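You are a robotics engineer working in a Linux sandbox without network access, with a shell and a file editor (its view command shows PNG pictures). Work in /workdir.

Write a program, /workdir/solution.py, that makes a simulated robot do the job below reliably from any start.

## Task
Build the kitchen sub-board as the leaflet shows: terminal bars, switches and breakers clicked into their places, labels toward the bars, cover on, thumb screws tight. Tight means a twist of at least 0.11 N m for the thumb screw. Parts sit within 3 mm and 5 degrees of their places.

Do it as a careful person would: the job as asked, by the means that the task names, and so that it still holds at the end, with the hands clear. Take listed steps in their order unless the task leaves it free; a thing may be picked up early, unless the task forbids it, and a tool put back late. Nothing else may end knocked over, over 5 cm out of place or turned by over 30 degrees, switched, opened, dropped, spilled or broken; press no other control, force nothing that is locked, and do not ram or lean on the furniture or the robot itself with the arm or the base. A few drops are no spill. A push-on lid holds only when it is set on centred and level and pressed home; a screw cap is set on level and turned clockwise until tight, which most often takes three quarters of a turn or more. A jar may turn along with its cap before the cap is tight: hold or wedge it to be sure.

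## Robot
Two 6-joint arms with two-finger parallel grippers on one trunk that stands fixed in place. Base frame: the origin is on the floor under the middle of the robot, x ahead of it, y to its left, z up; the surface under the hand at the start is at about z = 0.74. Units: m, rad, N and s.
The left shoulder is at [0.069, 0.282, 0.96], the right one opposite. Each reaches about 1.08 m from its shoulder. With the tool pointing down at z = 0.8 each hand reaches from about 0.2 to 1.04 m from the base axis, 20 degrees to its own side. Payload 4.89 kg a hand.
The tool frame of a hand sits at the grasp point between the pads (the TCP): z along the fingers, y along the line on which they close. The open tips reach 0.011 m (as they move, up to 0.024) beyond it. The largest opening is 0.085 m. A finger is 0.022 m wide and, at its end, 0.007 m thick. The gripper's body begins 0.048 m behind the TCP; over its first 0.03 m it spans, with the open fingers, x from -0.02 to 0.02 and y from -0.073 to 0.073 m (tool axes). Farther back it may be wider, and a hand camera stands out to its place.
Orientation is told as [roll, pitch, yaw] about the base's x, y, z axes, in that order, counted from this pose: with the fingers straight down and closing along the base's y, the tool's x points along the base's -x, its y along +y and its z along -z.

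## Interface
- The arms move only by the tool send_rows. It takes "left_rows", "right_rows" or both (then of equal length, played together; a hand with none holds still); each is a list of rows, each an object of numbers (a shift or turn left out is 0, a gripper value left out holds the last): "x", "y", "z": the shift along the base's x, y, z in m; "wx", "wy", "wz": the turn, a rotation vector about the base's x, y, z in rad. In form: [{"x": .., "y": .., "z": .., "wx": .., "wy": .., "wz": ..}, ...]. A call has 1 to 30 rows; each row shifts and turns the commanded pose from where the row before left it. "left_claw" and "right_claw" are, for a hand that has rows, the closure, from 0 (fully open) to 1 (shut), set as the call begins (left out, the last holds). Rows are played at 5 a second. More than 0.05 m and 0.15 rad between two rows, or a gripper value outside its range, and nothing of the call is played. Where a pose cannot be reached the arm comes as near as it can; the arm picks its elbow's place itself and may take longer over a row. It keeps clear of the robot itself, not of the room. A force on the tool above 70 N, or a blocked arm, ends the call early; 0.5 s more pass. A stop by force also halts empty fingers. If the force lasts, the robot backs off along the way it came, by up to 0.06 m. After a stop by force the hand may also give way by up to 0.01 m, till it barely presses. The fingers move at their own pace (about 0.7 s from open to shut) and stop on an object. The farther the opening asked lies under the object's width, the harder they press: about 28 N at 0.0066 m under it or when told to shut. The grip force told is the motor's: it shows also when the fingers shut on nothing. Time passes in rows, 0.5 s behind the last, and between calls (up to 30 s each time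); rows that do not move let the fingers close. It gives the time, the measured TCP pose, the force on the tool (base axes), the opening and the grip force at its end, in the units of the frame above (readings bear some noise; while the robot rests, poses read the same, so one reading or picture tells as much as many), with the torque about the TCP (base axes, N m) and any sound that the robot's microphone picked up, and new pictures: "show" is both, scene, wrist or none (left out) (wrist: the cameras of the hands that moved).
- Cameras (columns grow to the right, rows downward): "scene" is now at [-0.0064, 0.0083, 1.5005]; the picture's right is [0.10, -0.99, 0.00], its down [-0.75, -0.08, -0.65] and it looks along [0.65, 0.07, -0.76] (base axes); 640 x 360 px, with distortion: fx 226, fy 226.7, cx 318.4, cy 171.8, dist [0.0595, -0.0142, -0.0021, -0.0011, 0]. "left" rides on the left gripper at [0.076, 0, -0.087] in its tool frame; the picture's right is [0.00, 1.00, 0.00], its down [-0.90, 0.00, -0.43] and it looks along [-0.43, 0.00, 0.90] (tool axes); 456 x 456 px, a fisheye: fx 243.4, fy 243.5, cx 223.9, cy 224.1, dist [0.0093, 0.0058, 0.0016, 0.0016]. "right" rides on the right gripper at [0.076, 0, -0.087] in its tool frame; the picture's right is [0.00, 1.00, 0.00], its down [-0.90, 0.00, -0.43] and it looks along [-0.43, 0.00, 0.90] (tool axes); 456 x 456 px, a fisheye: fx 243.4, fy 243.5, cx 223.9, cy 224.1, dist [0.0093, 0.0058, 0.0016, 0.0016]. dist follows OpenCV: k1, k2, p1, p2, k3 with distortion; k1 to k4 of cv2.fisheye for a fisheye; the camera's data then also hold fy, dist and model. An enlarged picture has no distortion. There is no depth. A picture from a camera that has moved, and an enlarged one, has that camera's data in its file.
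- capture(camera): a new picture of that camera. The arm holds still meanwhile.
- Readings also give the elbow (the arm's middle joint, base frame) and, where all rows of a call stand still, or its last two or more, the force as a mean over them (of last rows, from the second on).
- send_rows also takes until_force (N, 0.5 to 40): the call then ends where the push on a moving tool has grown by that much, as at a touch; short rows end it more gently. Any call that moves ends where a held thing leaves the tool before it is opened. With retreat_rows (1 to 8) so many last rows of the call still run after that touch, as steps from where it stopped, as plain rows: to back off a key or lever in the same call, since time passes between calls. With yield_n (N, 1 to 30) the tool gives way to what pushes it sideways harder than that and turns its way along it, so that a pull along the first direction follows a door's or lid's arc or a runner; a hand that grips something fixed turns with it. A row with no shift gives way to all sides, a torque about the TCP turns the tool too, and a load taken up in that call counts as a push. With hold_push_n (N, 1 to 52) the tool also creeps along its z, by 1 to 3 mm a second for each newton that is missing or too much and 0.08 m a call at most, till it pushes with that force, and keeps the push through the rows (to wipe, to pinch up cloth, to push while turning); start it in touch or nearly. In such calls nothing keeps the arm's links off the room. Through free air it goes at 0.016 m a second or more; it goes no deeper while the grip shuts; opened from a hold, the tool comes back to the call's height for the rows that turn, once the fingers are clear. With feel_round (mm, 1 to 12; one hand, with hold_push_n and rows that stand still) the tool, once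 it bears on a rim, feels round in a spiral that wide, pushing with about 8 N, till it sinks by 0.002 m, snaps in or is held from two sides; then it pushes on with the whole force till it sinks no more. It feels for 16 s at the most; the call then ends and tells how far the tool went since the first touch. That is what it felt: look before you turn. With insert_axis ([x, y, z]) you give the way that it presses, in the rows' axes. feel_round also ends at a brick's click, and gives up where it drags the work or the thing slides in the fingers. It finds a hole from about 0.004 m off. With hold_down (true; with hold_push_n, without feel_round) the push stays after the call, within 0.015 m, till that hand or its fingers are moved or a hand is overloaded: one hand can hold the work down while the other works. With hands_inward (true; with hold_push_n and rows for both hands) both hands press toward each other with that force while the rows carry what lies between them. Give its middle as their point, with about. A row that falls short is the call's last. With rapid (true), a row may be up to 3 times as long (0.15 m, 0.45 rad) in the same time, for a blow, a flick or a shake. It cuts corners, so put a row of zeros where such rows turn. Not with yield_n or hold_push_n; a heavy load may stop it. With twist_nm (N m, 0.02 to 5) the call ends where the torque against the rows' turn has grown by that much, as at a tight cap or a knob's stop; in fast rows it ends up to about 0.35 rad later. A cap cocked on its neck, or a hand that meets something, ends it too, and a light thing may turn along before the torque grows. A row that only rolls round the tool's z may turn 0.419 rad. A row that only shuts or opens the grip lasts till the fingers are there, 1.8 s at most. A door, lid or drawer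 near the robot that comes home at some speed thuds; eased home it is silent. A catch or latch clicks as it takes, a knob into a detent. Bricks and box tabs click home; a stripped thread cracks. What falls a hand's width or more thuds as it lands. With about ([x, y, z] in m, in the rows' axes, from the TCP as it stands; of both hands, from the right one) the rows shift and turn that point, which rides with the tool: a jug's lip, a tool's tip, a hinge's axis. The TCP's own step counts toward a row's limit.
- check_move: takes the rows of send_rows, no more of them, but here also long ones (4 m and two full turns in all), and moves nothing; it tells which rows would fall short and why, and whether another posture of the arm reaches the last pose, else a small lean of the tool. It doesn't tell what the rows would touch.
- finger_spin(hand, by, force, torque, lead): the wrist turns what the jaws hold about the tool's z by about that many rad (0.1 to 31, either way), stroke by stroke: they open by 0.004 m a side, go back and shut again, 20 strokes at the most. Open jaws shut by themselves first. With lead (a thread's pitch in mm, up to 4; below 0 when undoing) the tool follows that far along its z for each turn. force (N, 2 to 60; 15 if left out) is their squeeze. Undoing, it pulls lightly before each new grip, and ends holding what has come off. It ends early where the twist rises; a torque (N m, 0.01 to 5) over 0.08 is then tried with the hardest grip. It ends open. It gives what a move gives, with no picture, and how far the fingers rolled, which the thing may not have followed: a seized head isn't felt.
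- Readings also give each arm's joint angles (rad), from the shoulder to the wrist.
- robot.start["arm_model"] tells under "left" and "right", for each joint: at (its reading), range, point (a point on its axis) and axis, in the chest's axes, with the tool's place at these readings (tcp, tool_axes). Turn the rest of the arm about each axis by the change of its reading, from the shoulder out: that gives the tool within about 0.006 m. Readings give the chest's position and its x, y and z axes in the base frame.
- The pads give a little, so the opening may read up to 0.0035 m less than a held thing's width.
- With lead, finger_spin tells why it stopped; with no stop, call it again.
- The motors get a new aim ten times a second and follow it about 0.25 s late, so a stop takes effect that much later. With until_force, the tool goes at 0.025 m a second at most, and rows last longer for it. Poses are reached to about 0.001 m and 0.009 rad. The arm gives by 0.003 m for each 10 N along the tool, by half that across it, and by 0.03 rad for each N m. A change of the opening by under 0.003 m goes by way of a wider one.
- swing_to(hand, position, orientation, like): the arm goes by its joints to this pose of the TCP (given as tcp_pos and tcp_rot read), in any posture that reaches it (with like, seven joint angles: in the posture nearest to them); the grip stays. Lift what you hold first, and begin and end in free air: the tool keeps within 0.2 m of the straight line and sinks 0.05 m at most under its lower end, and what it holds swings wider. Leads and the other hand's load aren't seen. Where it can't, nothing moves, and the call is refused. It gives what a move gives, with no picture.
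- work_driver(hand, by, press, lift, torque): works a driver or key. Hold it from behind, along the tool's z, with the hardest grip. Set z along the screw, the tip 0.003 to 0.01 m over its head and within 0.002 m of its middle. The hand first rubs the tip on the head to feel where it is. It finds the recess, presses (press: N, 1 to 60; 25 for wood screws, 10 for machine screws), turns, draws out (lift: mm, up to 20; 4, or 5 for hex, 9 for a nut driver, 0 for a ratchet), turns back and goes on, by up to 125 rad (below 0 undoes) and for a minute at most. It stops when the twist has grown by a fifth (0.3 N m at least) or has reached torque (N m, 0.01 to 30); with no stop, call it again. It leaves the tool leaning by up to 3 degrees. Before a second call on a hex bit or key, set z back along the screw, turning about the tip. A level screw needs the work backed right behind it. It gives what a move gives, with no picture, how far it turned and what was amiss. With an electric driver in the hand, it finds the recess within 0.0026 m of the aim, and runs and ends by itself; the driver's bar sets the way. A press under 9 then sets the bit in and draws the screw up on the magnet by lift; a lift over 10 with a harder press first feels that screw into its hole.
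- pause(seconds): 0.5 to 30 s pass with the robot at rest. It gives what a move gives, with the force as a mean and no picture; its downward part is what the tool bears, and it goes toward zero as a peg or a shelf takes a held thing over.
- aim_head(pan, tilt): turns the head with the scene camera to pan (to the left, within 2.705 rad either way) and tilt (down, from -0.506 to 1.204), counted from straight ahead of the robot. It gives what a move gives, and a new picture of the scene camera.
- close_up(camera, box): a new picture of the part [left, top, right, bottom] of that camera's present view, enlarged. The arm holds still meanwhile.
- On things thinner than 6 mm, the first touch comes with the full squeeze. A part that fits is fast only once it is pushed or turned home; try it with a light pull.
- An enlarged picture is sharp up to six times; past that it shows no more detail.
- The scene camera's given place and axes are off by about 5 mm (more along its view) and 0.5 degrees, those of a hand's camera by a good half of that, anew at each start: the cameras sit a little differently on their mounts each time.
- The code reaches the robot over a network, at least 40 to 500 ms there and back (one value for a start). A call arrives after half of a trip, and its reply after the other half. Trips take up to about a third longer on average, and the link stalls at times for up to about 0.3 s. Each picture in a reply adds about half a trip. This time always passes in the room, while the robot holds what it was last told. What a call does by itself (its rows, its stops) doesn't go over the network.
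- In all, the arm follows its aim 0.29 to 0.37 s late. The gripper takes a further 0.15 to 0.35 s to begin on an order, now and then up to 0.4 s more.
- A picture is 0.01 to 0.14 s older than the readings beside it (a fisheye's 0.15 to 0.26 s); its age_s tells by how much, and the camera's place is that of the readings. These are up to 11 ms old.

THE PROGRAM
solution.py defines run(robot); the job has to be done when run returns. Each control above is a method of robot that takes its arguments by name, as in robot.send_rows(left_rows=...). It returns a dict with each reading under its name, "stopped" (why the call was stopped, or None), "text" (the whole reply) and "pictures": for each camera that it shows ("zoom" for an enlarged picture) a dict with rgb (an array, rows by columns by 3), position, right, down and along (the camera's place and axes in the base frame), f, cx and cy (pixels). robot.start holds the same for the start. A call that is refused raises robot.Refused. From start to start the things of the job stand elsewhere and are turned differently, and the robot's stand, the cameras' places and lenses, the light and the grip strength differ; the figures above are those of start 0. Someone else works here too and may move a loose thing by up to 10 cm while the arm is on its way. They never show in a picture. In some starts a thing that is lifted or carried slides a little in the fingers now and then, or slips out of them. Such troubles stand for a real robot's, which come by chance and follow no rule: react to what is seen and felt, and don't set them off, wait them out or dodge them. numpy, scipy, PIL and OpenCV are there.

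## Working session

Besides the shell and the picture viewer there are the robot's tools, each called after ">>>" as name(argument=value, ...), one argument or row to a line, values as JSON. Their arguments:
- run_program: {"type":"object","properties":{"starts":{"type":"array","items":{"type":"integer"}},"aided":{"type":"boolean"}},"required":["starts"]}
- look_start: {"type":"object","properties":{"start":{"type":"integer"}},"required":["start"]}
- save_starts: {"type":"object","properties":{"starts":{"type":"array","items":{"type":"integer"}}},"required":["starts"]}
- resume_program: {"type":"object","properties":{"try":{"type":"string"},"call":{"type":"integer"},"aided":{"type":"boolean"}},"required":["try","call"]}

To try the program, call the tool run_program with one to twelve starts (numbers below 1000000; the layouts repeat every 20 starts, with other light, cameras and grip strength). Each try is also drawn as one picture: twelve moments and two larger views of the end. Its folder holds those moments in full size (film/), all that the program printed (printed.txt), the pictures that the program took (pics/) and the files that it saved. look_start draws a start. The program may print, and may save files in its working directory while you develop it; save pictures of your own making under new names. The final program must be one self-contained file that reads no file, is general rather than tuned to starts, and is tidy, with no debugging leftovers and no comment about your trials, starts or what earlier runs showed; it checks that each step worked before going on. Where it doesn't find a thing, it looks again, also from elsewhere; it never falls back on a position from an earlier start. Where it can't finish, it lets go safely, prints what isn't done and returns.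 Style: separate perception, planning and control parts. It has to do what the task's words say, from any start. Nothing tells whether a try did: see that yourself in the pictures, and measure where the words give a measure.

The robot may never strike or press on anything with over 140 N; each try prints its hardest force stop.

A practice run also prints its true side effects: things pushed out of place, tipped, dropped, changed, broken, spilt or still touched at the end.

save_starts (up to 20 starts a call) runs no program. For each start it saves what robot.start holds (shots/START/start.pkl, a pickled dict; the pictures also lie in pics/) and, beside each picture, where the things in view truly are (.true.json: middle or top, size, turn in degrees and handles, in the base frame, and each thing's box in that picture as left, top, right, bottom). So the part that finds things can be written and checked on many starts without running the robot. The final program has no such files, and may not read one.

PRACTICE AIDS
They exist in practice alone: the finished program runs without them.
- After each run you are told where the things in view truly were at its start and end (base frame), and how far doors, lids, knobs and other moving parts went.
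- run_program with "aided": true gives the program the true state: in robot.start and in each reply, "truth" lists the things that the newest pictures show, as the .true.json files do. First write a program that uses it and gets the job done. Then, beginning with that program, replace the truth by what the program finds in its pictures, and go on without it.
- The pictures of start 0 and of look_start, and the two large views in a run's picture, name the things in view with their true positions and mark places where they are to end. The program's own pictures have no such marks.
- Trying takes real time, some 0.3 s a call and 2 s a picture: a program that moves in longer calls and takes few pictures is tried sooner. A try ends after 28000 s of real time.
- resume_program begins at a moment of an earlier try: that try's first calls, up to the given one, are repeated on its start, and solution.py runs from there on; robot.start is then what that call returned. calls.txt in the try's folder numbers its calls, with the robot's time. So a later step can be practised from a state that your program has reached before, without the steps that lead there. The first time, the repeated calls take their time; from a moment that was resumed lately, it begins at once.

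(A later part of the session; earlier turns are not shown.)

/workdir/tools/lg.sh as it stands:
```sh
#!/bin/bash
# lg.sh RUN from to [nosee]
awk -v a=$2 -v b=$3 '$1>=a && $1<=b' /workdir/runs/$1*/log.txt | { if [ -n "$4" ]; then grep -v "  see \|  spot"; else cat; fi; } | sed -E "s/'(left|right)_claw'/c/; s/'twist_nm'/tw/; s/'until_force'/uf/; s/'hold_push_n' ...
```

```bash
cd /workdir && tools/lg.sh 031_start809 230 400 | grep -E "back box|==|!!|pressed|JOIN|see" | cut -c1-110 | head -50; echo; tools/lg.sh 031_start812 300 450 | grep -E "back box|==|!!|pressed|JOIN|see" | cut -c1-110 | head -40
```

```text
230 610 see light bre v81 e0.97 c0.71 s0.8 [520.2 30.3 812.7] y-174.3 t0.7 | true d[-0.8 0.3 -1.3] y-174 t0
231 610 see back box v82 e0.69 c0.66 s0.5 [587.5 23.4 774.9] y-174.5 t0.0 | true d[-0.5 0.4 -0.1] y-174 t0
233 616 pressed -0.8 [-0.7 -0.1 -0.8]
237 622 see back box v83 e0.81 c0.69 s0.7 [587.4 23.3 774.6] y-174.4 t0.0 | true d[-0.6 0.3 -0.4] y-174 t0
237 622 see light bre v83 e0.89 c0.69 s1.0 [523.7 31.2 800.1] y-174.4 t0.7 | true d[-0.3 0.2 -1.9] y-174 t0
237 622 JOIN light breaker [-0.1 -0.1 -0.5 -2.5 -7.4 1.0]
237 622 == fitting the cover
241 636 see cover v84 e0.94 c0.76 s0.9 [595.8 391.7 777.2] y45.4 t0.2 | true d[-0.2 0.7 1.2] y45 t0
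243 638 see cover v85 e0.87 c0.72 s0.9 [595.7 391.3 777.1] y45.5 t0.4 | true d[-0.3 0.3 1.1] y45 t0
251 662 see cover v86 e0.83 c0.66 s0.8 [588.2 25.1 892.3] y-174.3 t0.4 | true d[1.2 1.1 0.3] y-174 t0
252 662 see back box v87 e0.65 c0.67 s0.2 [587.8 24.6 774.9] y-174.6 t0.0 | true d[-0.2 1.6 -0.1] y-174 t0
255 670 see cover v88 e0.79 c0.70 s0.8 [586.6 25.9 828.9] y-174.6 t0.0 | true d[0.6 0.9 -0.1] y-175 t0
256 670 see back box v89 e0.81 c0.71 s0.3 [587.9 24.5 774.9] y-174.6 t0.0 | true d[-0.1 1.5 -0.1] y-174 t0
258 676 pressed 21.6 [0.7 0.3 21.8]
261 679 see cover v90 e0.78 c0.80 s0.8 [587.9 25.5 829.5] y-174.6 t0.0 | true d[0.9 0.5 0.5] y-175 t1
262 679 see back box v91 e0.84 c0.67 s0.3 [588.3 24.4 775.0] y-174.6 t0.0 | true d[0.3 1.4 -0.0] y-174 t0
264 684 pressed 22.2 [0.9 -0.5 22.2]
267 687 see cover v92 e0.78 c0.77 s0.8 [589.1 25.4 828.3] y-174.6 t0.0 | true d[1.1 0.4 0.3] y-175 t1
268 687 see back box v93 e0.82 c0.67 s0.2 [588.4 24.3 774.9] y-174.6 t0.0 | true d[0.4 1.3 -0.1] y-174 t0
270 692 pressed 21.6 [-0.7 0.1 21.6]
273 695 see cover v94 e0.78 c0.72 s0.8 [588.2 25.4 829.6] y-174.6 t0.0 | true d[0.2 0.4 -0.4] y-175 t1
274 695 see back box v95 e0.79 c0.66 s0.3 [588.5 24.2 775.1] y-174.7 t0.0 | true d[0.5 1.2 0.1] y-174 t0
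276 701 pressed 21.3 [-0.0 0.8 21.2]
279 704 see cover v96 e0.79 c0.76 s0.8 [588.0 25.8 829.0] y-174.6 t0.0 | true d[1.0 0.8 0.0] y-175 t1
280 704 see back box v97 e0.81 c0.69 s0.3 [588.2 24.1 775.4] y-174.7 t0.0 | true d[0.2 1.1 0.4] y-174 t0
282 709 pressed 21.0 [-0.0 -0.3 20.9]
285 712 see cover v98 e0.77 c0.80 s0.8 [588.0 24.9 830.2] y-174.6 t0.0 | true d[-0.0 -0.1 0.2] y-175 t1
286 712 see back box v99 e0.81 c0.70 s0.3 [588.2 24.0 775.2] y-174.7 t0.0 | true d[0.2 1.0 0.2] y-174 t0
288 718 pressed 21.4 [0.2 -0.8 21.5]
291 720 see cover v100 e0.77 c0.77 s0.8 [588.1 25.9 828.7] y-174.6 t0.0 | true d[1.1 0.9 -0.3] y-175 t1
292 720 see back box v101 e0.83 c0.71 s0.3 [588.3 24.2 775.3] y-174.7 t0.0 | true d[0.3 1.2 0.3] y-174 t0
294 726 pressed 21.3 [1.6 0.0 21.4]
297 728 see cover v102 e0.70 c0.75 s0.8 [588.6 24.0 828.7] y-174.9 t0.0 | true d[0.6 0.0 -0.3] y-175 t1
298 728 see back box v103 e0.82 c0.72 s0.2 [588.2 24.1 775.1] y-174.6 t0.0 | true d[0.2 1.1 0.1] y-174 t0
300 734 pressed 21.2 [-1.7 0.2 21.2]
303 737 see cover v104 e0.72 c0.78 s0.8 [589.2 25.6 829.5] y-174.4 t0.0 | true d[1.2 0.6 0.5] y-174 t1
304 737 see back box v105 e0.77 c0.74 s0.3 [588.2 24.1 774.8] y-174.6 t0.0 | true d[0.2 1.1 -0.2] y-174 t0
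306 742 pressed 21.9 [1.4 0.8 22.0]
309 745 see cover v106 e0.71 c0.71 s0.8 [587.1 25.3 829.5] y-174.4 t0.0 | true d[0.1 0.3 0.5] y-174 t1
310 745 see back box v107 e0.78 c0.70 s0.3 [588.2 24.2 774.9] y-174.6 t0.0 | true d[0.2 1.2 -0.1] y-174 t0
312 750 pressed 21.7 [-0.8 -1.3 21.8]
315 753 see cover v108 e0.69 c0.76 s0.8 [588.3 24.4 829.0] y-174.9 t0.0 | true d[0.3 0.4 -0.0] y-175 t1
316 753 see back box v109 e0.84 c0.73 s0.3 [588.3 24.0 775.3] y-174.6 t0.0 | true d[0.3 1.0 0.3] y-174 t0
318 758 pressed 21.4 [0.3 -0.5 21.4]
321 761 see cover v110 e0.70 c0.73 s0.8 [587.8 25.2 829.2] y-174.4 t0.0 | true d[0.8 0.2 0.2] y-174 t1
322 761 see back box v111 e0.78 c0.68 s0.3 [588.4 24.4 775.1] y-174.6 t0.0 | true d[0.4 1.4 0.1] y-174 t0
324 767 pressed 21.6 [-0.1 0.8 21.6]
327 770 see cover v112 e0.71 c0.71 s0.8 [588.0 24.6 829.8] y-174.5 t0.0 | true d[1.0 0.6 0.8] y-175 t1
328 770 see back box v113 e0.83 c0.68 s0.3 [588.5 24.2 775.1] y-174.6 t0.0 | true d[0.5 1.2 0.1] y-174 t0
330 775 pressed 23.0 [-0.0 0.5 23.0]

300 841 see light bre v98 e0.87 c0.53 s0.8 [570.8 228.9 809.2] y66.7 t1.1 | true d[-0.2 0.9 -1.8] y67 t1
301 841 see back box v99 e0.65 c0.51 s0.4 [532.6 172.7 774.3] y66.6 t0.0 | true d[0.6 0.7 -0.7] y66 t0
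303 847 pressed -0.3 [0.5 -0.9 -0.3]
307 852 see back box v100 e0.77 c0.57 s0.7 [532.2 173.1 774.6] y66.7 t0.0 | true d[0.2 1.1 -0.4] y67 t0
307 852 see light bre v100 e0.90 c0.54 s1.0 [570.4 226.0 800.6] y66.5 t1.5 | true d[-0.6 -0.0 -1.4] y67 t1
307 852 JOIN light breaker [0.1 -0.1 -0.2 0.3 15.5 -2.9]
307 852 == fitting the cover
311 867 see cover v101 e0.79 c0.76 s0.9 [598.4 504.5 777.4] y179.1 t0.1 | true d[0.4 -0.5 1.4] y179 t0
313 869 see cover v102 e0.84 c0.69 s0.9 [598.4 504.8 776.7] y179.0 t0.4 | true d[0.4 -0.2 0.7] y179 t0
320 885 see cover v103 e0.88 c0.72 s0.8 [533.8 174.1 893.0] y66.6 t0.8 | true d[0.8 1.1 1.0] y67 t1
321 885 see back box v104 e0.66 c0.62 s0.3 [532.9 172.4 774.8] y66.7 t0.0 | true d[0.9 0.4 -0.2] y67 t0
324 892 see cover v105 e0.82 c0.77 s0.8 [533.9 173.8 828.5] y66.6 t0.8 | true d[0.9 0.8 0.5] y67 t1
325 892 see back box v106 e0.70 c0.63 s0.3 [533.3 172.1 774.9] y66.9 t0.0 | true d[1.3 0.1 -0.1] y67 t0
327 896 pressed 22.2 [0.4 -0.4 22.2]
330 898 see cover v107 e0.83 c0.73 s0.8 [534.2 172.9 828.0] y67.1 t1.2 | true d[0.2 0.9 0.0] y67 t0
331 898 see back box v108 e0.65 c0.62 s0.3 [533.5 172.4 774.9] y66.8 t0.0 | true d[1.5 0.4 -0.1] y67 t0
333 902 pressed 22.0 [0.5 0.3 22.0]
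336 905 see cover v109 e0.80 c0.76 s0.8 [534.9 172.9 828.2] y66.6 t1.4 | true d[0.9 0.9 0.2] y67 t1
337 905 see back box v110 e0.60 c0.66 s0.3 [533.8 172.6 775.0] y67.0 t0.0 | true d[1.8 0.6 0.0] y67 t0
339 909 pressed 22.1 [-0.8 -0.5 21.9]
342 911 see cover v111 e0.83 c0.74 s0.8 [534.1 174.1 828.6] y67.1 t1.7 | true d[0.1 1.1 0.6] y67 t1
343 911 see back box v112 e0.63 c0.63 s0.3 [533.8 173.1 775.2] y66.8 t0.0 | true d[1.8 1.1 0.2] y67 t0
345 916 pressed 21.9 [0.4 0.3 22.1]
348 918 see cover v113 e0.83 c0.78 s0.8 [534.0 174.4 829.0] y67.1 t1.9 | true d[1.0 1.4 0.0] y67 t1
349 918 see back box v114 e0.70 c0.62 s0.3 [533.3 173.4 776.3] y66.7 t0.1 | true d[1.3 1.4 1.3] y67 t0
351 922 pressed 21.4 [-0.2 -1.1 21.4]
354 924 see cover v115 e0.82 c0.76 s0.8 [534.4 174.8 830.4] y66.6 t1.9 | true d[0.4 0.8 0.4] y67 t0
355 924 see back box v116 e0.65 c0.61 s0.3 [533.4 173.3 776.1] y66.9 t0.1 | true d[1.4 1.3 1.1] y67 t0
357 929 pressed 20.7 [-0.5 0.6 20.6]
360 931 see cover v117 e0.81 c0.78 s0.8 [534.6 173.7 829.7] y66.6 t1.9 | true d[0.6 0.7 0.7] y67 t1
361 931 see back box v118 e0.58 c0.60 s0.3 [533.8 173.1 774.7] y66.8 t0.0 | true d[1.8 1.1 -0.3] y67 t0
363 936 pressed 21.9 [1.8 -0.4 22.0]
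366 938 see cover v119 e0.81 c0.78 s0.8 [534.8 174.5 829.0] y67.1 t1.9 | true d[0.8 1.5 0.0] y67 t0
367 938 see back box v120 e0.58 c0.61 s0.3 [533.8 173.2 775.0] y66.9 t0.0 | true d[1.8 1.2 -0.0] y67 t0
369 942 pressed 22.0 [-1.3 -0.3 22.0]
372 945 see cover v121 e0.81 c0.70 s0.8 [534.9 174.9 828.7] y67.1 t2.0 | true d[0.9 0.9 -0.3] y67 t1
373 945 see back box v122 e0.59 c0.65 s0.3 [533.9 173.3 774.8] y66.9 t0.0 | true d[1.9 1.3 -0.2] y67 t0
375 949 pressed 22.3 [1.2 1.1 22.3]
378 951 see cover v123 e0.81 c0.78 s0.8 [534.7 174.2 829.1] y67.1 t2.2 | true d[0.7 1.2 0.1] y67 t1
379 951 see back box v124 e0.62 c0.64 s0.3 [534.2 173.4 775.2] y67.0 t0.0 | true d[2.2 1.4 0.2] y67 t0
```

```bash
cd /workdir && cat src/b_models.py
```

```text
# ======================================================================================
# Models of the things and of the hand (millimetres, z up from a thing's underside)
# ======================================================================================

RAIL_Y, BARS_Y, POST_X = -14, 55, 96
FLOOR_Z, POST_Z = 24, 70.7
COVER_Z, COVER_TOP = 35, 38
SCREW_HEAD, SCREW_TRAVEL = 18.3 * MM, 5 * MM


@dataclass(eq=False)
class Thing:
    """Something on the table. Its pose is None while it is not known."""
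    name: str
    shape: Shape
    colour: str                 # by which it is looked for
    ups: tuple = (Z,)           # own directions that point up in its usual resting poses
    symmetry: int = 1           # turns about z in which it looks the same
    margin: float = 0.0         # room to be kept around it
    pose: np.ndarray = None
    last_place: np.ndarray = None

    def lose(self):
        """Notes that it is no longer where it was."""
        if self.pose is not None:
            self.last_place, self.pose = self.middle, None

    @property
    def spins(self):
        """The turns after which it looks the same."""
        return [turn(Z * 2 * np.pi * k / self.symmetry) for k in range(self.symmetry)]

    @property
    def is_round(self):
        return self.symmetry > 2

    @property
    def middle(self):
        return apply(self.pose, self.shape.middle)


@dataclass(eq=False)
class Part(Thing):
    """A thing that is to be fitted to the back box."""
    seat: np.ndarray = None     # its place in the box's frame
    lead_in: tuple = (0, 0, 0)  # from the seat to where the last push begins
    push: float = 0.0           # the force that takes it home
    mouth: float = 0.0          # for one that sits loosely: the height over its seat under which it is guided
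    lean: float = 0.55          # how far the hand may lean while fitting it
    pinches: tuple = ()         # (axis, block, cost): blocks that the pads may pinch along an axis
    rests: tuple = (Z,)         # own directions that may point up when it is set down, best first
    tumbles: bool = True        # whether it may land any way up when it falls
    clicked: bool = False

    @property
    def odd_ups(self):
        """Own directions that may point up after a fall, but for those that look the same."""
        ups = [np.array(up, float) for up in itertools.product((-1, 0, 1), repeat=3) if 0 < np.abs(up).sum() < 3]
        if not self.tumbles:
            ups = [Z + 0.3 * unit(up * (1, 1, 0)) for up in ups if up[2] == 0 or up[2] == np.abs(up).sum()]
        if self.symmetry > 1:
            ups = [up for up in ups if tuple(up[:2]) >= (0, 0) and not (self.is_round and up[1])]
        return [unit(up) for up in ups]


def mirrored(blocks, axis):
    """The blocks and their mirror images across the plane x = 0 or y = 0."""
    signs = [-1 if k // 2 == axis else 1 for k in range(6)]
    return [*blocks, *((*np.multiply(b[:6], signs), b[6]) for b in blocks)]


def walls(x, y, thickness, z0, z1, colour):
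    """Four walls, standing inside the rectangle with these half sides."""
    return (mirrored([(x - thickness, x, -y, y, z0, z1, colour)], 0)
            + mirrored([(thickness - x, x - thickness, y - thickness, y, z0, z1, colour)], 1))


def back_box():
    blocks = [(-130, 130, -95, 95, 0, 18, "board"), (-110, 110, -80, 80, 18, FLOOR_Z, "grey"),
              (-84, 84, RAIL_Y - 17.6, RAIL_Y + 17.6, FLOOR_Z, 29.8, "steel"),
              *walls(112, 82, 2.6, 18, 41, "grey")]
    for x, side in itertools.product(range(-72, 73, 18), (-1, 1)):
        blocks.append((x - 1.6, x + 1.6, RAIL_Y + 20 * side, RAIL_Y + 40 * side, FLOOR_Z, 30, "grey"))
    for x, colour in ((-42, "blue"), (42, "green")):
        for end in (-1, 1):
            blocks.append((x + 30.6 * end, x + 33.5 * end, BARS_Y - 10.5, BARS_Y + 10.5, FLOOR_Z, 30.6, colour))
            blocks += [(x + 14 * end, x + 30.6 * end, BARS_Y + 7.6 * side, BARS_Y + 10.5 * side, FLOOR_Z, 30.6, colour)
                       for side in (-1, 1)]
    rods = [(x, RAIL_Y, radius, bottom, POST_Z + lift, colour) for x in (-POST_X, POST_X)
            for radius, bottom, lift, colour in ((7, FLOOR_Z, 0, "grey"), (4.4, 70, 0.05, "brass"),
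                                                 (2.45, 70, 0.1, "dark"))]
    return Thing("back box", Shape(blocks, rods, spacing=3), "grey")


def switch(name, colour, x, half):
    """A main switch or trip switch (two ways wide) or a breaker (one way wide)."""
    poles = (-9, 9) if half > 9 else (0,)
    body = (-half, half, -40.8, 40.8, 6.8, 43.5, "white")
    nose = (-half, half, -22.3, 22.3, 43.5, 67.5, colour)
    label = half - (1.8 if half > 9 else 0.6)
    blocks = [body, nose, (2.3 - half, half - 2.3, -13.8, -7, 67.5, 75.2, "dark"),
              (-label, label, 6.1, 21.4, 67, 67.6, "label"),
              *mirrored([(pole - 6.3, pole + 6.3, 18.3, 39.6, 0, 6.8, "white") for pole in poles], 1)]
    if colour == "slate":
        blocks.append((4, 13, -2, 4, 67.5, 70.7, "yellow"))
    rods = [(pole, y, 3.6, 43, 43.6, "steel") for pole in poles for y in (-32, 32)]
    return Part(name, Shape(blocks, rods), colour, ups=(Z, X, -X), seat=shift(x * MM, RAIL_Y * MM, FLOOR_Z * MM),
                lead_in=(2.5 * MM, 0, 10 * MM), push=22,
                pinches=((1, nose, 0), (0, (*body[:5], nose[5]), 1)), rests=(Z, X, -X, Y, -Y))


def terminal_bar(colour, x):
    body = (-29.8, 29.8, -6.9, 6.9, 0, 19, colour)
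    shape = Shape([body, (-27, 27, -4, 4, 19, 25.1, "brass")],
                  [(8.62 * (k - 2.5), 0, 2.8, 25.1, 25.7, "steel") for k in range(6)], spacing=1.5)
    return Part(f"{colour} terminal bar", shape, colour, ups=(Z, Y), symmetry=2,
                seat=shift(x * MM, BARS_Y * MM, FLOOR_Z * MM), lead_in=(0, 0, 11 * MM), push=12,
                pinches=((1, body, 0), (0, body, 0.6), (2, (-24, 24, -4, 4, 0, 25.7), 1)), rests=(Z, Y, -Y))


def cover():
    strip = (-71.8, 71.8, 30.4, 43.7, COVER_TOP, 55, "label")
    plate = (COVER_TOP - 2, COVER_TOP, "white")
    blocks = [strip, (-72.7, 72.7, -86, -37.4, *plate), (-72.7, 72.7, 9.2, 86, *plate),
              *mirrored([(72.7, 116, -86, 86, *plate)], 0), *walls(116, 86, 2.8, 0, plate[0], "white")]
    rods = [(x, RAIL_Y, 3.0, plate[0], COVER_TOP + 0.1, "dark") for x in (-POST_X, POST_X)]
    return Part("cover", Shape(blocks, rods, spacing=3), "white", seat=shift(z=COVER_Z * MM),
                lead_in=(0, 0, 27 * MM), push=2.5, mouth=18 * MM, lean=0.3, pinches=((1, strip, 0),),
                tumbles=False)


def thumb_screw(name, x):
    rods = [(0, 0, 2.5, 0, 14, "steel"), (0, 0, 8, 14, 28, "dark"), (0, 0, 9.2, 15.5, 26.8, "dark")]
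    return Part(name, Shape(rods=rods, spacing=1.0), "dark", ups=(Z, X, -Z), symmetry=12,
                seat=shift(x * MM, RAIL_Y * MM, (POST_Z - 6) * MM), lead_in=(0, 0, 13 * MM), push=2.5, mouth=7 * MM,
                lean=1.0, pinches=((1, (-6, 6, -9.2, 9.2, 15, 27), 0),), rests=(X,))


def parts_board(name):
    return Thing(name, Shape([(-125, 125, -150, 150, 0, 9, "board")], spacing=5), "board", symmetry=2, margin=1 * MM)


def screw_block():
    """The wooden block on one of the parts boards, in that board's frame."""
    return Thing("block", Shape([(-112, -6, 73, 104, 9, 27, "block")]), "block", margin=1 * MM)


def leaflet_stand(name, front):
    """A leaning sheet on a base plate, with two gussets behind it."""
    half, foot, slope, top, gusset = 210, 96.5, 0.51, 265, 180

    def on_sheet(x, z):
        return x, slope * z - foot, z

    panels = [([on_sheet(-half, 0), on_sheet(half, 0), on_sheet(half, top), on_sheet(-half, top)], front, "paper"),
              ([(-half, -foot, 1), (half, -foot, 1), (half, foot, 1), (-half, foot, 1)], "paper", "paper"),
              *(([on_sheet(x, 0), (x, foot - 4, 0), on_sheet(x, gusset)], "paper", "paper") for x in (-126, 126))]
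    blocks = [(-half, half, -foot, foot, 0, 3, "paper")]
    for z0, z1 in itertools.pairwise(np.linspace(0, top, 19)):
        blocks.append((-half, half, slope * z0 - foot, slope * z1 - foot, z0, z1, "paper"))
    for z0, z1 in itertools.pairwise(np.linspace(0, gusset, 9)):
        back = np.interp(z0, (0, gusset), (foot, slope * gusset - foot))
        blocks += mirrored([(125, 127, slope * z1 - foot, back, z0, z1, "paper")], 0)
    return Thing(name, Card(panels, blocks, spacing=8), "paper", margin=4 * MM)


def leaflet_parts():
    """The parts in the order of the leaflet's steps."""
    return [terminal_bar("blue", -42), terminal_bar("green", 42),
            switch("main switch", "red", -54, 17.4), switch("trip switch", "slate", -18, 17.4),
            switch("hob breaker", "purple", 9, 8.4), switch("oven breaker", "orange", 27, 8.4),
            switch("socket breaker", "teal", 45, 8.4), switch("light breaker", "yellow", 63, 8.4),
            cover(), thumb_screw("first thumb screw", -POST_X), thumb_screw("second thumb screw", POST_X)]


WIDEST = 0.085
PAD_WIDTH, PAD_LENGTH = 0.022, 0.0375


def fingertip(opening):
    """How far the fingertips reach beyond the TCP."""
    return float(np.interp(opening, (0.02, 0.045, 0.06, WIDEST), (0.024, 0.022, 0.019, 0.011)))


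@lru_cache(maxsize=None)
def _hand_shape(opening_mm):
    pad, tip = opening_mm / 2, fingertip(opening_mm * MM) / MM
    finger = [(-11, 11, pad, pad + 7, tip - 37.5, tip, "finger"),
              (-8, 8, pad + 7, pad + 13.5, tip - 40, tip - 5.5, "finger"),
              (-14, 14, pad, pad + 31, tip - 58, tip - 38, "link"),
              (-19.5, 19.5, min(pad, 20), max(pad + 31, 68), -92, tip - 58, "link")]
    body = [(-20, 20, -40, 40, -100, -46, "body"), (-38, 38, -38, 38, -190, -94, "body"),
            (-55, -29, -17, 17, -135, -77, "body"), (63, 100, -17, 17, -114, -76, "body"),
            (38, 75, -12, 12, -128, -98, "body")]
    return Shape(mirrored(finger, 1) + body)


def hand_shape(opening):
    """The gripper with its camera, in the tool's frame."""
    return _hand_shape(round(opening / MM * 2) / 2)
```

```bash
cd /workdir && tools/lg.sh 031_start809 237 272; echo ...;  tools/lg.sh 031_start809 366 470 | cut -c1-120; for s in 800 802 803 804 805 807 813 816 818; do echo $s; awk '/fitting the cover/,/JOIN cover/' runs/031_start$s/log.txt | grep -E "plan|pressed|JOIN" | cut -c1-130; done
```

```text
237 622 see back box v83 e0.81 c0.69 s0.7 [587.4 23.3 774.6] y-174.4 t0.0 | true d[-0.6 0.3 -0.4] y-174 t0
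237 622 see light bre v83 e0.89 c0.69 s1.0 [523.7 31.2 800.1] y-174.4 t0.7 | true d[-0.3 0.2 -1.9] y-174 t0
237 622 JOIN light breaker [-0.1 -0.1 -0.5 -2.5 -7.4 1.0]
237 622 == fitting the cover
237 622 plan left seat w13/27 tcp [0 37 64] z [0.00 0.00 -1.00] lean 0.02/0.00 roll 0.5/-2.6 1s
240 636 l 2 {c: 0.68} [569.4 418.0 883.3] F [1 -0 0] w27.0 g0 
241 636 see cover v84 e0.94 c0.76 s0.9 [595.8 391.7 777.2] y45.4 t0.2 | true d[-0.2 0.7 1.2] y45 t0
243 638 see cover v85 e0.87 c0.72 s0.9 [595.7 391.3 777.1] y45.5 t0.4 | true d[-0.3 0.3 1.1] y45 t0
244 640 l 2 {uf: 4} [570.3 416.9 833.7] F [-0 -1 -0] w27.0 g0 
245 642 l 4 {uf: 4} [569.5 416.6 813.5] F [0 1 0] w27.0 g0 
246 644 l 3 {c: 1.0} [569.4 416.7 813.6] F [0 -0 -0] w13.9 g36 
247 646 l 6 {uf: 8} [569.6 417.2 838.9] F [1 -1 -3] w13.9 g36 
251 662 see cover v86 e0.83 c0.66 s0.8 [588.2 25.1 892.3] y-174.3 t0.4 | true d[1.2 1.1 0.3] y-174 t0
251 662 held True [0.9 -0.2 0.5] [6 -2 0]
252 662 see back box v87 e0.65 c0.67 s0.2 [587.8 24.6 774.9] y-174.6 t0.0 | true d[-0.2 1.6 -0.1] y-174 t0
254 670 l 13 {uf: 4} [589.4 -12.2 865.7] F [0 -1 -2] w13.9 g35 
255 670 see cover v88 e0.79 c0.70 s0.8 [586.6 25.9 828.9] y-174.6 t0.0 | true d[0.6 0.9 -0.1] y-175 t0
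255 670 held True [0.0 0.1 0.1] [1 2 0]
256 670 see back box v89 e0.81 c0.71 s0.3 [587.9 24.5 774.9] y-174.6 t0.0 | true d[-0.1 1.5 -0.1] y-174 t0
257 673 l 1 {uf: 4} [589.4 -12.2 865.9] F [-0 0 -2] w13.9 g36 
258 676 l 29 {uf: 2.5} [590.1 -12.9 861.0] F [0 -0 -2] w13.9 g36 8: STOPh 
258 676 pressed 21.6 [0.7 0.3 21.8]
259 678 l 3 {uf: 7} [590.3 -12.8 866.0] F [-0 -0 -1] w13.9 g36 
259 678 push False [-0.2 -0.6 26.6 4.2 3.3 0.9]
260 679 l 1 {uf: 4} [590.2 -12.8 866.9] F [-1 0 -2] w13.9 g36 
261 679 see cover v90 e0.78 c0.80 s0.8 [587.9 25.5 829.5] y-174.6 t0.0 | true d[0.9 0.5 0.5] y-175 t1
261 679 held True [0.1 0.0 -0.0] [1 -0 -1]
262 679 see back box v91 e0.84 c0.67 s0.3 [588.3 24.4 775.0] y-174.6 t0.0 | true d[0.3 1.4 -0.0] y-174 t0
263 682 l 1 {uf: 4} [590.3 -12.8 866.8] F [1 2 -2] w13.9 g36 
264 684 l 29 {uf: 2.5} [589.6 -11.8 861.7] F [-0 -0 -1] w13.9 g36 8: STOPh 
264 684 pressed 22.2 [0.9 -0.5 22.2]
265 686 l 3 {uf: 7} [589.8 -11.7 865.2] F [0 -1 -1] w13.9 g36 
265 686 push False [-1.0 0.5 25.7 -0.1 -5.0 1.8]
266 687 l 1 {uf: 4} [591.8 -12.5 865.8] F [-0 -0 -2] w13.9 g35 
267 687 see cover v92 e0.78 c0.77 s0.8 [589.1 25.4 828.3] y-174.6 t0.0 | true d[1.1 0.4 0.3] y-175 t1
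267 687 held True [-0.0 -0.0 0.1] [-0 1 1]
268 687 see back box v93 e0.82 c0.67 s0.2 [588.4 24.3 774.9] y-174.6 t0.0 | true d[0.4 1.3 -0.1] y-174 t0
269 690 l 1 {uf: 4} [591.8 -12.5 865.9] F [0 -1 -2] w13.9 g36 
270 692 l 29 {uf: 2.5} [591.9 -12.5 861.1] F [0 -0 -2] w13.9 g36 7: STOPh 
270 692 pressed 21.6 [-0.7 0.1 21.6]
271 694 l 3 {uf: 7} [592.0 -12.8 866.2] F [1 0 -2] w13.9 g36 
271 694 push False [1.0 -0.4 26.7 0.7 2.3 0.9]
272 695 l 1 {uf: 4} [591.1 -12.5 867.1] F [0 -0 -2] w13.9 g36 
...
366 825 l 29 {uf: 2.5} [592.9 -13.1 861.0] F [-0 -1 -2] w13.9 g36 7: STOPh 
366 825 pressed 22.9 [-2.1 0.4 23.1]
367 827 l 3 {uf: 7} [592.7 -13.2 865.0] F [-0 0 -2] w13.9 g36 
367 827 push False [2.1 -0.3 26.9 2.0 2.1 -0.1]
368 828 l 1 {uf: 4} [590.9 -12.6 864.8] F [-0 0 -2] w13.9 g36 
369 828 see cover v126 e0.69 c0.71 s0.8 [588.0 25.9 828.8] y-174.6 t0.0 | true d[1.0 0.9 0.8] y-174 t1
369 828 held True [0.0 0.0 0.0] [0 1 -0]
370 828 see back box v127 e0.77 c0.70 s0.2 [588.1 24.3 775.1] y-174.7 t0.0 | true d[0.1 1.3 0.1] y-174 t0
371 831 l 1 {uf: 4} [590.6 -13.6 865.0] F [1 0 -2] w13.9 g36 
372 833 l 29 {uf: 2.5} [590.6 -13.7 861.1] F [-0 -0 -2] w13.9 g36 7: STOPh 
372 833 pressed 22.7 [0.5 0.7 22.8]
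373 835 l 3 {uf: 7} [590.7 -13.9 865.5] F [-1 0 -3] w13.9 g36 
373 835 push False [-0.1 -0.9 27.1 -4.1 -3.7 0.5]
373 835 !! insert it does not go into its seat
373 835 RECOVER 
374 838 l 11 {uf: 7} [590.6 -12.7 884.4] F [1 -1 -2] w13.9 g36 
374 838 SET_DOWN left
376 840 see cover v128 e0.75 c0.62 s0.8 [588.2 24.7 892.4] y-174.6 t0.0 | true d[0.2 0.7 1.4] y-174 t1
376 840 held True [-0.1 -0.0 -0.1] [0 -3 -0]
380 859 l 7 {uf: 3} [569.2 419.1 818.3] F [-1 -0 1] w14.6 g36 6: STOPh 
381 861 l 2 {c: 0.78} [569.6 419.1 818.5] F [-1 0 0] w18.3 g0 
385 871 l 2 {c: 0.0} [581.7 220.5 1088.1] F [0 1 1] w85.1 g0 
395 895 r 2 {c: 0.0} [579.0 -119.5 1089.6] F [-1 0 -0] w85.4 g0 
402 908 see cover v**** e0.81 c0.82 s1.0 [598.3 392.6 784.3] y45.6 t3.4 | true d[0.3 0.6 1.3] y46 t5
402 908 see back box v**** e0.71 c0.64 s1.0 [587.9 22.7 775.1] y-174.5 t0.0 | true d[-0.1 -0.3 0.1] y-174 t0
402 908 see first thu v***** e0.85 c0.66 s1.0 [778.0 323.5 762.8] y25.9 t0.0 | true d[-0.0 -0.5 -0.2] y-177 t0
402 908 see second th v***** e0.83 c0.68 s1.0 [845.6 341.8 753.8] y26.0 t0.0 | true d[0.6 -0.2 -0.2] y2 t0
408 933 see back box v*** e0.79 c0.67 s1.0 [587.7 23.1 774.8] y-174.5 t0.1 | true d[-0.3 0.1 -0.2] y-174 t0
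408 933 JOIN blue terminal bar [-0.0 0.0 0.0 0.0 0.0 0.0]
408 933 JOIN green terminal bar [-0.0 0.0 0.0 0.0 0.0 0.0]
408 933 JOIN main switch [-0.0 0.0 0.0 0.0 0.0 0.0]
408 933 JOIN trip switch [0.0 -0.0 0.0 0.0 0.0 0.0]
408 933 JOIN hob breaker [0.0 -0.0 0.0 0.0 0.0 0.0]
408 933 JOIN oven breaker [-0.0 -0.0 0.0 0.0 0.0 0.0]
408 933 JOIN socket breaker [-0.0 0.0 0.0 0.0 0.0 0.0]
408 933 JOIN light breaker [-0.0 0.0 0.0 0.0 0.0 0.0]
408 933 recovered; loose ['cover', 'first', 'secon']
408 933 == fitting the cover
408 933 plan left seat w13/27 tcp [0 37 64] z [0.00 0.00 -1.00] lean 0.06/0.00 roll 0.5/-2.6 0s
411 952 l 2 {c: 0.68} [568.7 419.2 878.4] F [-0 -0 -0] w27.4 g0 
412 952 see cover v140 e0.87 c0.77 s0.9 [598.1 392.8 784.0] y45.6 t3.4 | true d[0.1 0.8 1.0] y46 t5
414 955 see cover v141 e0.80 c0.67 s0.9 [597.8 392.6 784.3] y45.6 t3.3 | true d[-0.2 0.6 1.3] y46 t5
415 957 l 2 {uf: 4} [567.0 418.8 839.0] F [-0 0 0] w27.4 g0 
416 959 l 4 {uf: 4} [567.9 418.0 818.3] F [-0 -0 -0] w27.4 g0 
417 961 l 3 {c: 1.0} [567.8 418.1 818.2] F [-0 1 -0] w13.7 g36 
418 963 l 6 {uf: 8} [567.8 418.3 843.2] F [0 -0 -2] w13.7 g36 
422 978 see cover v142 e0.72 c0.67 s0.8 [589.2 22.0 890.2] y-174.5 t0.0 | true d[0.2 -0.0 1.2] y-174 t0
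422 978 held True [0.2 -0.1 0.3] [1 -7 3]
423 978 see back box v143 e0.64 c0.66 s0.3 [588.0 24.2 775.0] y-174.6 t0.0 | true d[0.0 1.2 -0.0] y-174 t0
425 986 l 13 {uf: 4} [592.9 -14.4 863.4] F [-1 -0 -3] w13.7 g36 
426 986 see cover v144 e0.73 c0.69 s0.8 [589.1 23.8 827.6] y-174.5 t0.0 | true d[0.1 0.8 0.6] y-174 t1
426 986 held True [0.1 0.1 0.2] [1 -1 -0]
427 986 see back box v145 e0.86 c0.71 s0.3 [588.1 24.0 775.0] y-174.6 t0.0 | true d[0.1 1.0 -0.0] y-174 t0
428 988 l 1 {uf: 4} [593.0 -14.4 863.1] F [0 -0 -1] w13.7 g35 
429 992 l 29 {uf: 2.5} [593.2 -14.0 847.8] F [0 -0 -2] w13.7 g36 18: STOP 
429 992 pressed 9.0 [-1.3 1.2 9.2]
430 998 l 24 {hp: 1.5, 'insert_axis': [0, 0, -1]} [592.3 -13.9 840.1] F [1 -2 1] w13.7 g36 
430 998 push True [0.5 -0.9 1.3 -0.1 3.4 -0.3]
431 1000 l 2 {c: 0.78} [592.3 -14.0 840.1] F [0 -1 -1] w18.3 g0 
433 1004 l 2 {c: 0.29} [592.9 -14.0 867.3] F [0 1 0] w60.9 g0 
434 1004 see back box v146 e0.61 c0.58 s0.3 [588.6 24.1 774.5] y-174.6 t0.0 | true d[0.6 1.1 -0.5] y-174 t0
434 1004 see cover v146 e0.79 c0.69 s0.9 [588.7 22.8 803.2] y-174.5 t0.0 | true d[0.7 0.8 1.2] y-174 t3
434 1004 JOIN cover [0.1 -0.1 1.7 -49.1 -3.6 2.3]
434 1004 == fitting the first thumb screw
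437 1019 l 2 {c: 0.0} [676.3 322.5 999.5] F [-0 0 -0] w85.0 g0 
442 1026 see first thu v*** e0.81 c0.79 s1.0 [777.8 324.0 762.4] y25.9 t0.0 | true d[-0.2 0.0 -0.6] y-177 t0
442 1026 plan left seat w18/32 tcp [0 0 39] z [0.00 0.00 -1.00] lean 0.00/0.00 roll -1.2/-0.1 1s
444 1033 l 2 {c: 0.62} [776.7 323.8 874.2] F [-1 -0 0] w32.2 g0 
445 1033 see first thu v150 e0.73 c0.80 s1.0 [777.6 324.1 762.4] y25.9 t0.1 | true d[-0.4 0.1 -0.6] y-177 t0
447 1036 see first thu v151 e0.87 c0.80 s1.0 [777.6 324.6 762.4] y25.9 t0.1 | true d[-0.4 0.6 -0.6] y-177 t0
448 1038 l 2 {uf: 4} [777.4 324.7 805.4] F [-0 -1 1] w32.2 g0 
449 1040 l 4 {uf: 4} [777.3 324.8 786.6] F [-0 0 -1] w32.2 g0 
450 1042 l 3 {c: 1.0} [777.2 324.8 786.7] F [0 0 -1] w19.0 g36 
451 1044 l 6 {uf: 8} [777.8 324.5 812.4] F [0 0 -1] w19.0 g36 
453 1048 see first thu v152 e0.75 c0.78 s1.0 [681.7 46.5 877.2] y65.4 t0.6 | true d[-0.3 0.5 0.2] y-137 t1
453 1048 held True [-0.0 0.6 0.2] [2 0 -0]
454 1048 see back box v153 e0.65 c0.73 s0.6 [588.3 23.2 774.3] y-174.7 t0.0 | true d[0.3 0.2 -0.7] y-174 t0
456 1055 l 10 {uf: 4} [682.0 45.6 855.9] F [0 -1 1] w19.0 g36 
457 1055 see first thu v154 e0.87 c0.78 s1.0 [682.8 46.0 831.6] y65.4 t0.6 | true d[-0.2 1.0 -0.4] y-137 t1
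457 1055 held True [-0.0 0.1 -0.0] [0 0 0]
458 1055 see back box v155 e0.80 c0.72 s0.3 [588.3 23.2 774.5] y-174.6 t0.0 | true d[0.3 0.2 -0.5] y-174 t0
459 1058 l 1 {uf: 4} [681.9 45.6 856.1] F [-1 -1 -0] w19.0 g35 
460 1061 l 29 {uf: 2.5} [681.5 46.0 846.8] F [1 -0 0] w19.0 g36 15: STOP 
460 1061 pressed 4.6 [0.1 -0.3 4.6]
461 1067 l 24 {hp: 1.5, 'insert_axis': [0, 0, -1]} [681.4 46.4 842.6] F [0 1 3] w19.0 g36 
462 1069 l 11 {uf: 5.0} [681.4 46.4 842.6] F [0 1 1] w19.0 g36 4: STOPh 
462 1069 pressed 0.4 [0.3 -0.5 0.4]
462 1069 push True [-0.4 0.7 0.4 -7.5 -2.8 -2.3]
463 1070 l 2 {c: 0.72} [681.3 46.3 842.5] F [-0 0 -0] w23.5 g0 
465 1074 l 2 {c: 0.29} [681.4 47.6 868.0] F [-1 0 -1] w60.2 g0 
466 1074 see back box v156 e0.78 c0.72 s0.3 [588.3 22.9 774.5] y-174.6 t0.0 | true d[0.3 -0.1 -0.5] y-175 t0
466 1074 see first thu v156 e0.92 c0.85 s0.9 [682.1 46.3 818.1] y65.3 t0.5 | true d[0.1 0.3 -0.9] y-136 t0
466 1074 JOIN first thumb screw [0.4 -0.4 0.4 7.6 2.1 -1.1]
466 1074 == fitting the second thumb screw
468 1081 l 2 {c: 0.0} [742.7 341.0 1001.4] F [0 -0 0] w85.3 g0 
800
416  1042   plan left seat w13/27 tcp [0 37 64] z [0.00 0.00 -1.00] lean 0.06/0.00 roll -0.3/2.0 0s
435  1079   pressed 21.6 [0.2 -0.1 21.5]
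441  1086   pressed 21.1 [1.4 -0.1 21.3]
447  1092   pressed 21.9 [-1.3 0.2 21.7]
453  1103   pressed -0.2 [0.1 0.6 -0.2]
457  1108   JOIN cover [-0.2 0.2 1.3 -45.8 0.2 4.4]
802
287   773   plan left seat w13/27 tcp [0 37 64] z [0.00 0.00 -1.00] lean 0.01/0.00 roll 1.3/0.7 1s
342   894   JOIN blue terminal bar [-0.0 0.0 -0.0 0.0 0.0 0.0]
342   894   JOIN green terminal bar [0.0 -0.0 -0.0 0.0 0.0 0.0]
342   894   JOIN main switch [0.0 -0.0 -0.0 0.0 0.0 0.0]
342   894   JOIN trip switch [-0.0 0.0 -0.0 0.0 0.0 0.0]
342   894   JOIN hob breaker [0.0 -0.0 -0.0 0.0 0.0 0.0]
342   894   JOIN oven breaker [0.0 -0.0 -0.0 0.0 0.0 0.0]
342   894   JOIN socket breaker [0.0 -0.0 -0.0 0.0 0.0 0.0]
342   894   JOIN light breaker [0.0 -0.0 -0.0 0.0 0.0 0.0]
342   894   plan left seat w13/27 tcp [0 37 64] z [0.00 0.00 -1.00] lean 0.10/0.00 roll 1.4/0.7 0s
360   939   pressed 0.9 [0.6 0.1 0.8]
364   944   JOIN cover [0.9 -0.3 1.5 -55.6 4.1 -1.6]
803
242   657   plan left seat w13/27 tcp [0 37 64] z [0.00 0.00 -1.00] lean 0.01/0.00 roll -1.3/1.7 1s
262   712   pressed 1.2 [-0.9 0.6 1.3]
266   718   JOIN cover [-0.3 -0.5 1.5 -52.7 1.5 0.8]
804
301   771   plan left seat w13/27 tcp [0 37 64] z [0.00 0.00 -1.00] lean 0.01/0.00 roll -2.1/0.6 0s
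323   822   pressed 7.4 [-0.2 0.0 7.4]
328   833   JOIN cover [0.9 0.0 1.3 -50.1 -3.6 5.0]
805
354   819   plan left seat w13/27 tcp [0 37 64] z [0.00 0.00 -1.00] lean 0.02/0.00 roll 1.0/-0.7 1s
374   864   pressed 22.3 [-0.9 -2.3 22.5]
380   870   pressed 22.0 [0.1 1.5 22.0]
386   875   pressed 21.5 [-0.3 -0.3 21.6]
392   884   pressed 6.5 [0.2 0.9 6.5]
397   894   JOIN cover [-0.1 -0.1 1.4 -48.0 5.8 -1.4]
807
318   852   plan left seat w13/27 tcp [0 37 64] z [0.00 0.00 -1.00] lean 0.01/0.00 roll 2.0/-1.1 1s
339   910   pressed 21.4 [1.1 -0.5 21.3]
345   921   pressed 0.0 [-0.4 0.1 0.0]
349   926   JOIN cover [0.1 -0.2 1.2 -53.8 6.8 -3.1]
813
242   586   plan left seat w13/27 tcp [0 37 64] z [0.00 0.00 -1.00] lean 0.06/0.00 roll 1.7/0.4 1s
262   631   pressed 21.6 [0.6 -0.2 21.7]
268   637   pressed 21.7 [0.6 -0.5 21.8]
274   644   pressed 21.5 [-0.6 0.3 21.3]
280   650   pressed 20.6 [-0.7 1.9 20.6]
286   657   pressed 21.5 [-0.0 -1.1 21.6]
292   667   pressed -0.1 [-0.3 -0.1 -0.0]
296   673   JOIN cover [0.1 -0.8 2.4 -0.0 -0.7 -2.4]
816
246   564   plan left seat w13/27 tcp [0 37 64] z [0.00 0.00 -1.00] lean 0.06/0.00 roll -1.6/-1.2 1s
265   602   pressed 0.6 [-1.2 1.2 0.4]
269   607   JOIN cover [0.5 -0.5 0.5 -55.0 -8.1 3.2]
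818
315   782   plan left seat w13/27 tcp [0 37 64] z [0.00 0.00 -1.00] lean 0.01/0.00 roll -1.5/-0.4 1s
359   892   JOIN blue terminal bar [0.0 0.0 0.0 0.0 0.0 0.0]
359   892   JOIN green terminal bar [0.0 0.0 0.0 0.0 0.0 0.0]
359   892   JOIN main switch [0.0 -0.0 0.0 0.0 0.0 0.0]
359   892   JOIN trip switch [0.0 -0.0 0.0 0.0 0.0 0.0]
359   892   JOIN hob breaker [0.0 -0.0 0.0 0.0 0.0 0.0]
359   892   JOIN oven breaker [0.0 0.0 0.0 0.0 0.0 0.0]
359   892   JOIN socket breaker [0.0 0.0 0.0 0.0 0.0 0.0]
359   892   JOIN light breaker [0.0 0.0 0.0 0.0 0.0 0.0]
359   892   plan left seat w13/27 tcp [0 37 64] z [0.00 0.00 -1.00] lean 0.01/0.00 roll -1.7/-0.5 0s
381   931   pressed 21.9 [-0.2 -1.1 22.0]
387   938   pressed 21.6 [2.1 -0.2 21.7]
393   944   pressed 22.0 [-1.2 -0.1 22.0]
399   954   pressed 0.6 [0.1 1.9 0.6]
403   959   JOIN cover [-0.4 0.1 1.5 -53.0 -1.2 0.8]
```

```bash
cd /workdir && cat dev/cov2.py | head -80; grep -n "jiggle\|mouth" src_019/*.py | head -20; ls runs | tr '\n' ' '
```

```text
_push = Job.push_home
def _scan(self, hand, goal, attempt):
    if hand.load.name != 'cover' or LOG.get('scanned'): return _push(self, hand, goal, attempt)
    LOG['scanned'] = 1
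    part = hand.load; box = self.scene.box
    def at(dx, dy, z, yaw=0): return box.pose @ shift(*np.array([dx, dy, z]) * MM) @ turn(Z * yaw * 1e-3) @ part.seat @ inv(hand.hold)
    def rel():
        s = step_between(part.seat, inv(box.pose) @ hand.pose @ hand.hold); c = apply(inv(box.pose) @ hand.pose @ hand.hold, (0, -0.014, 0.036)) - (0, -0.014, 0.071)
        return r1(c) + r1(s[3:], n=0)
    def reset(dx, dy, yaw):
        hand.feel(shift(z=(27 * MM + at(0, 0, 0)[2, 3] - hand.aim[2, 3])) @ hand.aim, 7, 2 * MM)
        self.check_load(hand, 0.04)
        hand.follow([at(dx, dy, 25, yaw)])
    def circle(radius, push, per, rows=30, **k):
        c = hand.aim
        poses = [shift(*apply(turn(Z * 2 * np.pi * (i + 1) / per), X * radius * MM * min(1, (i + 1) / 2))) @ c for i in range(rows - 1)] + [c]
        hand._play(poses, 0, hold_push_n=push, **k); hand.aim = hand.pose
    for radius, push, per in VARIANTS:
        for dx, dy, yaw in BIASES:
            reset(dx, dy, yaw)
            out = []
            for k in range(2):
                circle(radius, push, per); out.append(rel())
                if hand.pose[2, 3] - at(0, 0, 0)[2, 3] < 2.5 * MM: break
            say('TRY', (radius, push, per), (dx, dy, yaw), *out)
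    reset(0, 0, 0)
    raise Unfinished('experiment')
Job.push_home = _scan
Job.withdraw = lambda self: None
VARIANTS = ((1.2, 1.5, 6), (1.6, 3, 8))
BIASES = ((0, 0, 0), (1.2, 0, 0), (-1.2, 0, 0), (0, 1.2, 0), (0, -1.2, 0), (0, 0, 8), (0, 0, -8), (-1, 1, 5), (1, -1, -5))
src_019/b_models.py:42:    mouth: float = 0.0          # for one that sits loosely: the height over its seat under which it is guided
src_019/b_models.py:111:                lead_in=(0, 0, 27 * MM), push=2.5, mouth=18 * MM, lean=0.3, pinches=((1, strip, 0),))
src_019/b_models.py:117:                seat=shift(x * MM, RAIL_Y * MM, (POST_Z - 6) * MM), lead_in=(0, 0, 13 * MM), push=2.5, mouth=7 * MM,
src_019/d_scene.py:113:        self.box.shape = self.box.shape.with_part(part.shape, part.seat, loosely=part.mouth > 0)
src_019/f_control.py:108:    def jiggle(self):
src_019/g_job.py:281:        if (self.ease_in if part.mouth else self.click_in)(hand, goal[2, 3]):
src_019/g_job.py:304:            if 2.5 * MM < hand.pose[2, 3] - z < hand.load.mouth:
src_019/g_job.py:305:                hand.jiggle()
src_019/g_job.py:311:        if not part.mouth or part.pose is None or not scene.is_seated(part):
002_start11 003_start11 004_start11 005_start11 006_start20 006_start32 007_start11 008_start11 009_start100 009_start101 009_start102 009_start103 009_start104 009_start105 009_start106 009_start107 009_start108 009_start109 010_start110 010_start111 010_start112 010_start113 010_start114 010_start115 010_start116 010_start117 010_start118 010_start119 011_start131 012_start131 013_start131x 014_start205 014_start216 015_start205 016_start205 017_start216 017_start303 017_start309 018_start303 019_start400 019_start401 019_start402 019_start404 019_start405 019_start407 019_start408 019_start410 019_start411 019_start412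 019_start414 019_start418 020_start402 021_start500 021_start502 021_start503 021_start504 021_start506 021_start507 021_start509 021_start512 021_start513 021_start515 021_start516 021_start517 022_start520 022_start522 022_start523 022_start524 022_start526 022_start527 022_start529 022_start532 022_start533 022_start535 022_start536 022_start537 023_start526 023_start533 023_start536 024_start536 025_start536 026_start601 026_start605 026_start606 026_start608 026_start610 026_start611 026_start613 026_start614 026_start618 026_start619 027_start613 027_start614 028_start701 028_start705 028_start708 028_start710 028_start711 028_start714 028_start718 028_start719 029_start705 029_start718 030_start710 030_start718 031_start800 031_start801 031_start802 031_start803 031_start804 031_start805 031_start807 031_start809 031_start812 031_start813 031_start816 031_start818 
```

```bash
cd /workdir && grep -H "TRY" runs/01[1-8]*/log.txt | cut -c1-190 | head -70; cat dev/cov1.py | head -40
```

```text
runs/018_start303/log.txt:379   930 TRY (1.2, 1.5, 6) (0, 0, 0) [-0.9 0.0 21.3][-0 -5 1] [-0.8 0.0 21.3][1 -5 1]
runs/018_start303/log.txt:385   950 TRY (1.2, 1.5, 6) (1.2, 0, 0) [1.4 -0.7 15.1][1 4 -1] [2.3 -0.8 1.0][-6 4 -1]
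runs/018_start303/log.txt:391   972 TRY (1.2, 1.5, 6) (-1.2, 0, 0) [-1.0 -0.5 22.0][4 -2 -2] [-2.2 -1.0 22.3][4 2 -1]
runs/018_start303/log.txt:397   993 TRY (1.2, 1.5, 6) (0, 1.2, 0) [0.6 1.0 12.0][-0 -3 -1] [0.6 1.0 1.7][-0 0 -1]
runs/018_start303/log.txt:403  1015 TRY (1.2, 1.5, 6) (0, -1.2, 0) [0.9 -0.3 6.9][-2 2 2] [0.9 -0.5 1.2][-4 2 2]
runs/018_start303/log.txt:409  1037 TRY (1.2, 1.5, 6) (0, 0, 8) [0.2 -0.1 8.5][-4 -1 7] [0.4 0.4 0.9][1 -3 4]
runs/018_start303/log.txt:415  1059 TRY (1.2, 1.5, 6) (0, 0, -8) [-0.6 0.3 8.8][-2 -1 -5] [-0.7 0.1 -0.2][-4 3 -5]
runs/018_start303/log.txt:421  1081 TRY (1.2, 1.5, 6) (-1, 1, 5) [-0.8 0.9 21.7][0 -2 -1] [-1.0 0.8 21.4][-2 -4 1]
runs/018_start303/log.txt:427  1101 TRY (1.2, 1.5, 6) (1, -1, -5) [1.6 -1.2 5.4][-0 5 -1] [1.8 -0.9 -1.7][-2 5 -2]
runs/018_start303/log.txt:433  1123 TRY (1.6, 3, 8) (0, 0, 0) [-0.6 0.4 19.1][-1 -5 -3] [-0.5 0.1 18.7][-1 -6 -3]
runs/018_start303/log.txt:439  1144 TRY (1.6, 3, 8) (1.2, 0, 0) [1.7 0.1 20.6][-0 -3 -3] [1.7 0.3 20.3][-0 -3 -3]
runs/018_start303/log.txt:445  1164 TRY (1.6, 3, 8) (-1.2, 0, 0) [-1.3 0.8 21.8][-1 4 3] [-1.7 0.8 21.3][-1 3 3]
runs/018_start303/log.txt:451  1183 TRY (1.6, 3, 8) (0, 1.2, 0) [0.1 0.9 5.2][-2 -4 -3] [0.4 0.6 0.6][-2 8 -4]
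runs/018_start303/log.txt:457  1206 TRY (1.6, 3, 8) (0, -1.2, 0) [-0.5 -0.5 20.4][2 -10 1] [-0.4 -0.6 19.9][2 -13 1]
runs/018_start303/log.txt:462  1219 TRY (1.6, 3, 8) (0, 0, 8) [-0.8 0.4 2.0][-5 9 6]
runs/018_start303/log.txt:468  1240 TRY (1.6, 3, 8) (0, 0, -8) [-0.4 -0.0 19.9][1 -12 -7] [-0.5 0.2 19.4][1 -12 -7]
runs/018_start303/log.txt:474  1260 TRY (1.6, 3, 8) (-1, 1, 5) [-1.3 0.5 20.5][-4 4 5] [-1.5 0.7 19.7][-6 4 5]
runs/018_start303/log.txt:479  1273 TRY (1.6, 3, 8) (1, -1, -5) [0.7 -0.4 1.9][1 4 -3]
_push = Job.push_home
def _scan(self, hand, goal, attempt):
    if hand.load.name != 'cover' or LOG.get('scanned'): return _push(self, hand, goal, attempt)
    LOG['scanned'] = 1
    part = hand.load; box = self.scene.box; R = box.pose[:3, :3]
    def at(dx, dy, z): return shift(*R @ np.array([dx, dy, z]) * MM) @ box.pose @ part.seat @ inv(hand.hold)
    def rel():
        s = step_between(part.seat, inv(box.pose) @ hand.pose @ hand.hold); c = apply(inv(box.pose) @ hand.pose @ hand.hold, (0, -0.014, 0.036)) - (0, -0.014, 0.071)
        return r1(c) + r1(s[3:], n=0)
    def reset(dx, dy):
        hand.feel(shift(z=(27 * MM + at(0, 0, 0)[2, 3] - hand.aim[2, 3])) @ hand.aim, 7, 2 * MM)
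        self.check_hold(hand)
        hand.follow([at(dx, dy, 27)])
    say('BOX', r1(box.pose[:3, 3]))
    for dy in (-1, 0, 1, 2):
        for dx in (-1, 0, 1, 2):
            reset(dx, dy)
            st = hand.feel(at(dx, dy, 15), 3, 1 * MM)
            say('SCAN', dx, dy, 'BLOCK' if st else 'free', rel())
    for dx, dy in ((-1.5, -1.5), (2.5, 0), (0.5, 2.7)):
        reset(dx, dy)
        st = hand.feel(at(dx, dy, 15), 3, 1 * MM); say('DITHER from', dx, dy, st, rel())
        a = np.sqrt(np.arange(29) / 28); c = shift(z=-1.5 * MM) @ hand.aim
        poses = [shift(*(2.8 * MM * k * np.array([np.cos(k * 19), np.sin(k * 19), 0]))) @ c for k in a]
        hand._play(poses[:1], 1); say('   pre', rel())
        st = hand._play(poses[1:], 0, until_force=4); say('   spiral', st, rel())
        st = hand.feel(shift(z=-8 * MM) @ hand.aim, 4, 1 * MM); say('   down', st, rel())
    for dx, dy in ((-1.5, -1.5), (2.5, 0), (0.5, 2.7)):
        reset(dx, dy)
        hand.feel(at(dx, dy, 15), 3, 1 * MM); say('FEEL from', dx, dy, rel())
        o = hand.robot.send_rows(**{hand.name + '_rows': [{}] * 3}, hold_push_n=3, feel_round=4); hand._read(o); hand.aim = hand.pose
        say('   ', o['text'].split('\n')[0][:300], o['stopped'], rel())
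    reset(0, 0)
    return False
Job.push_home = _scan
```

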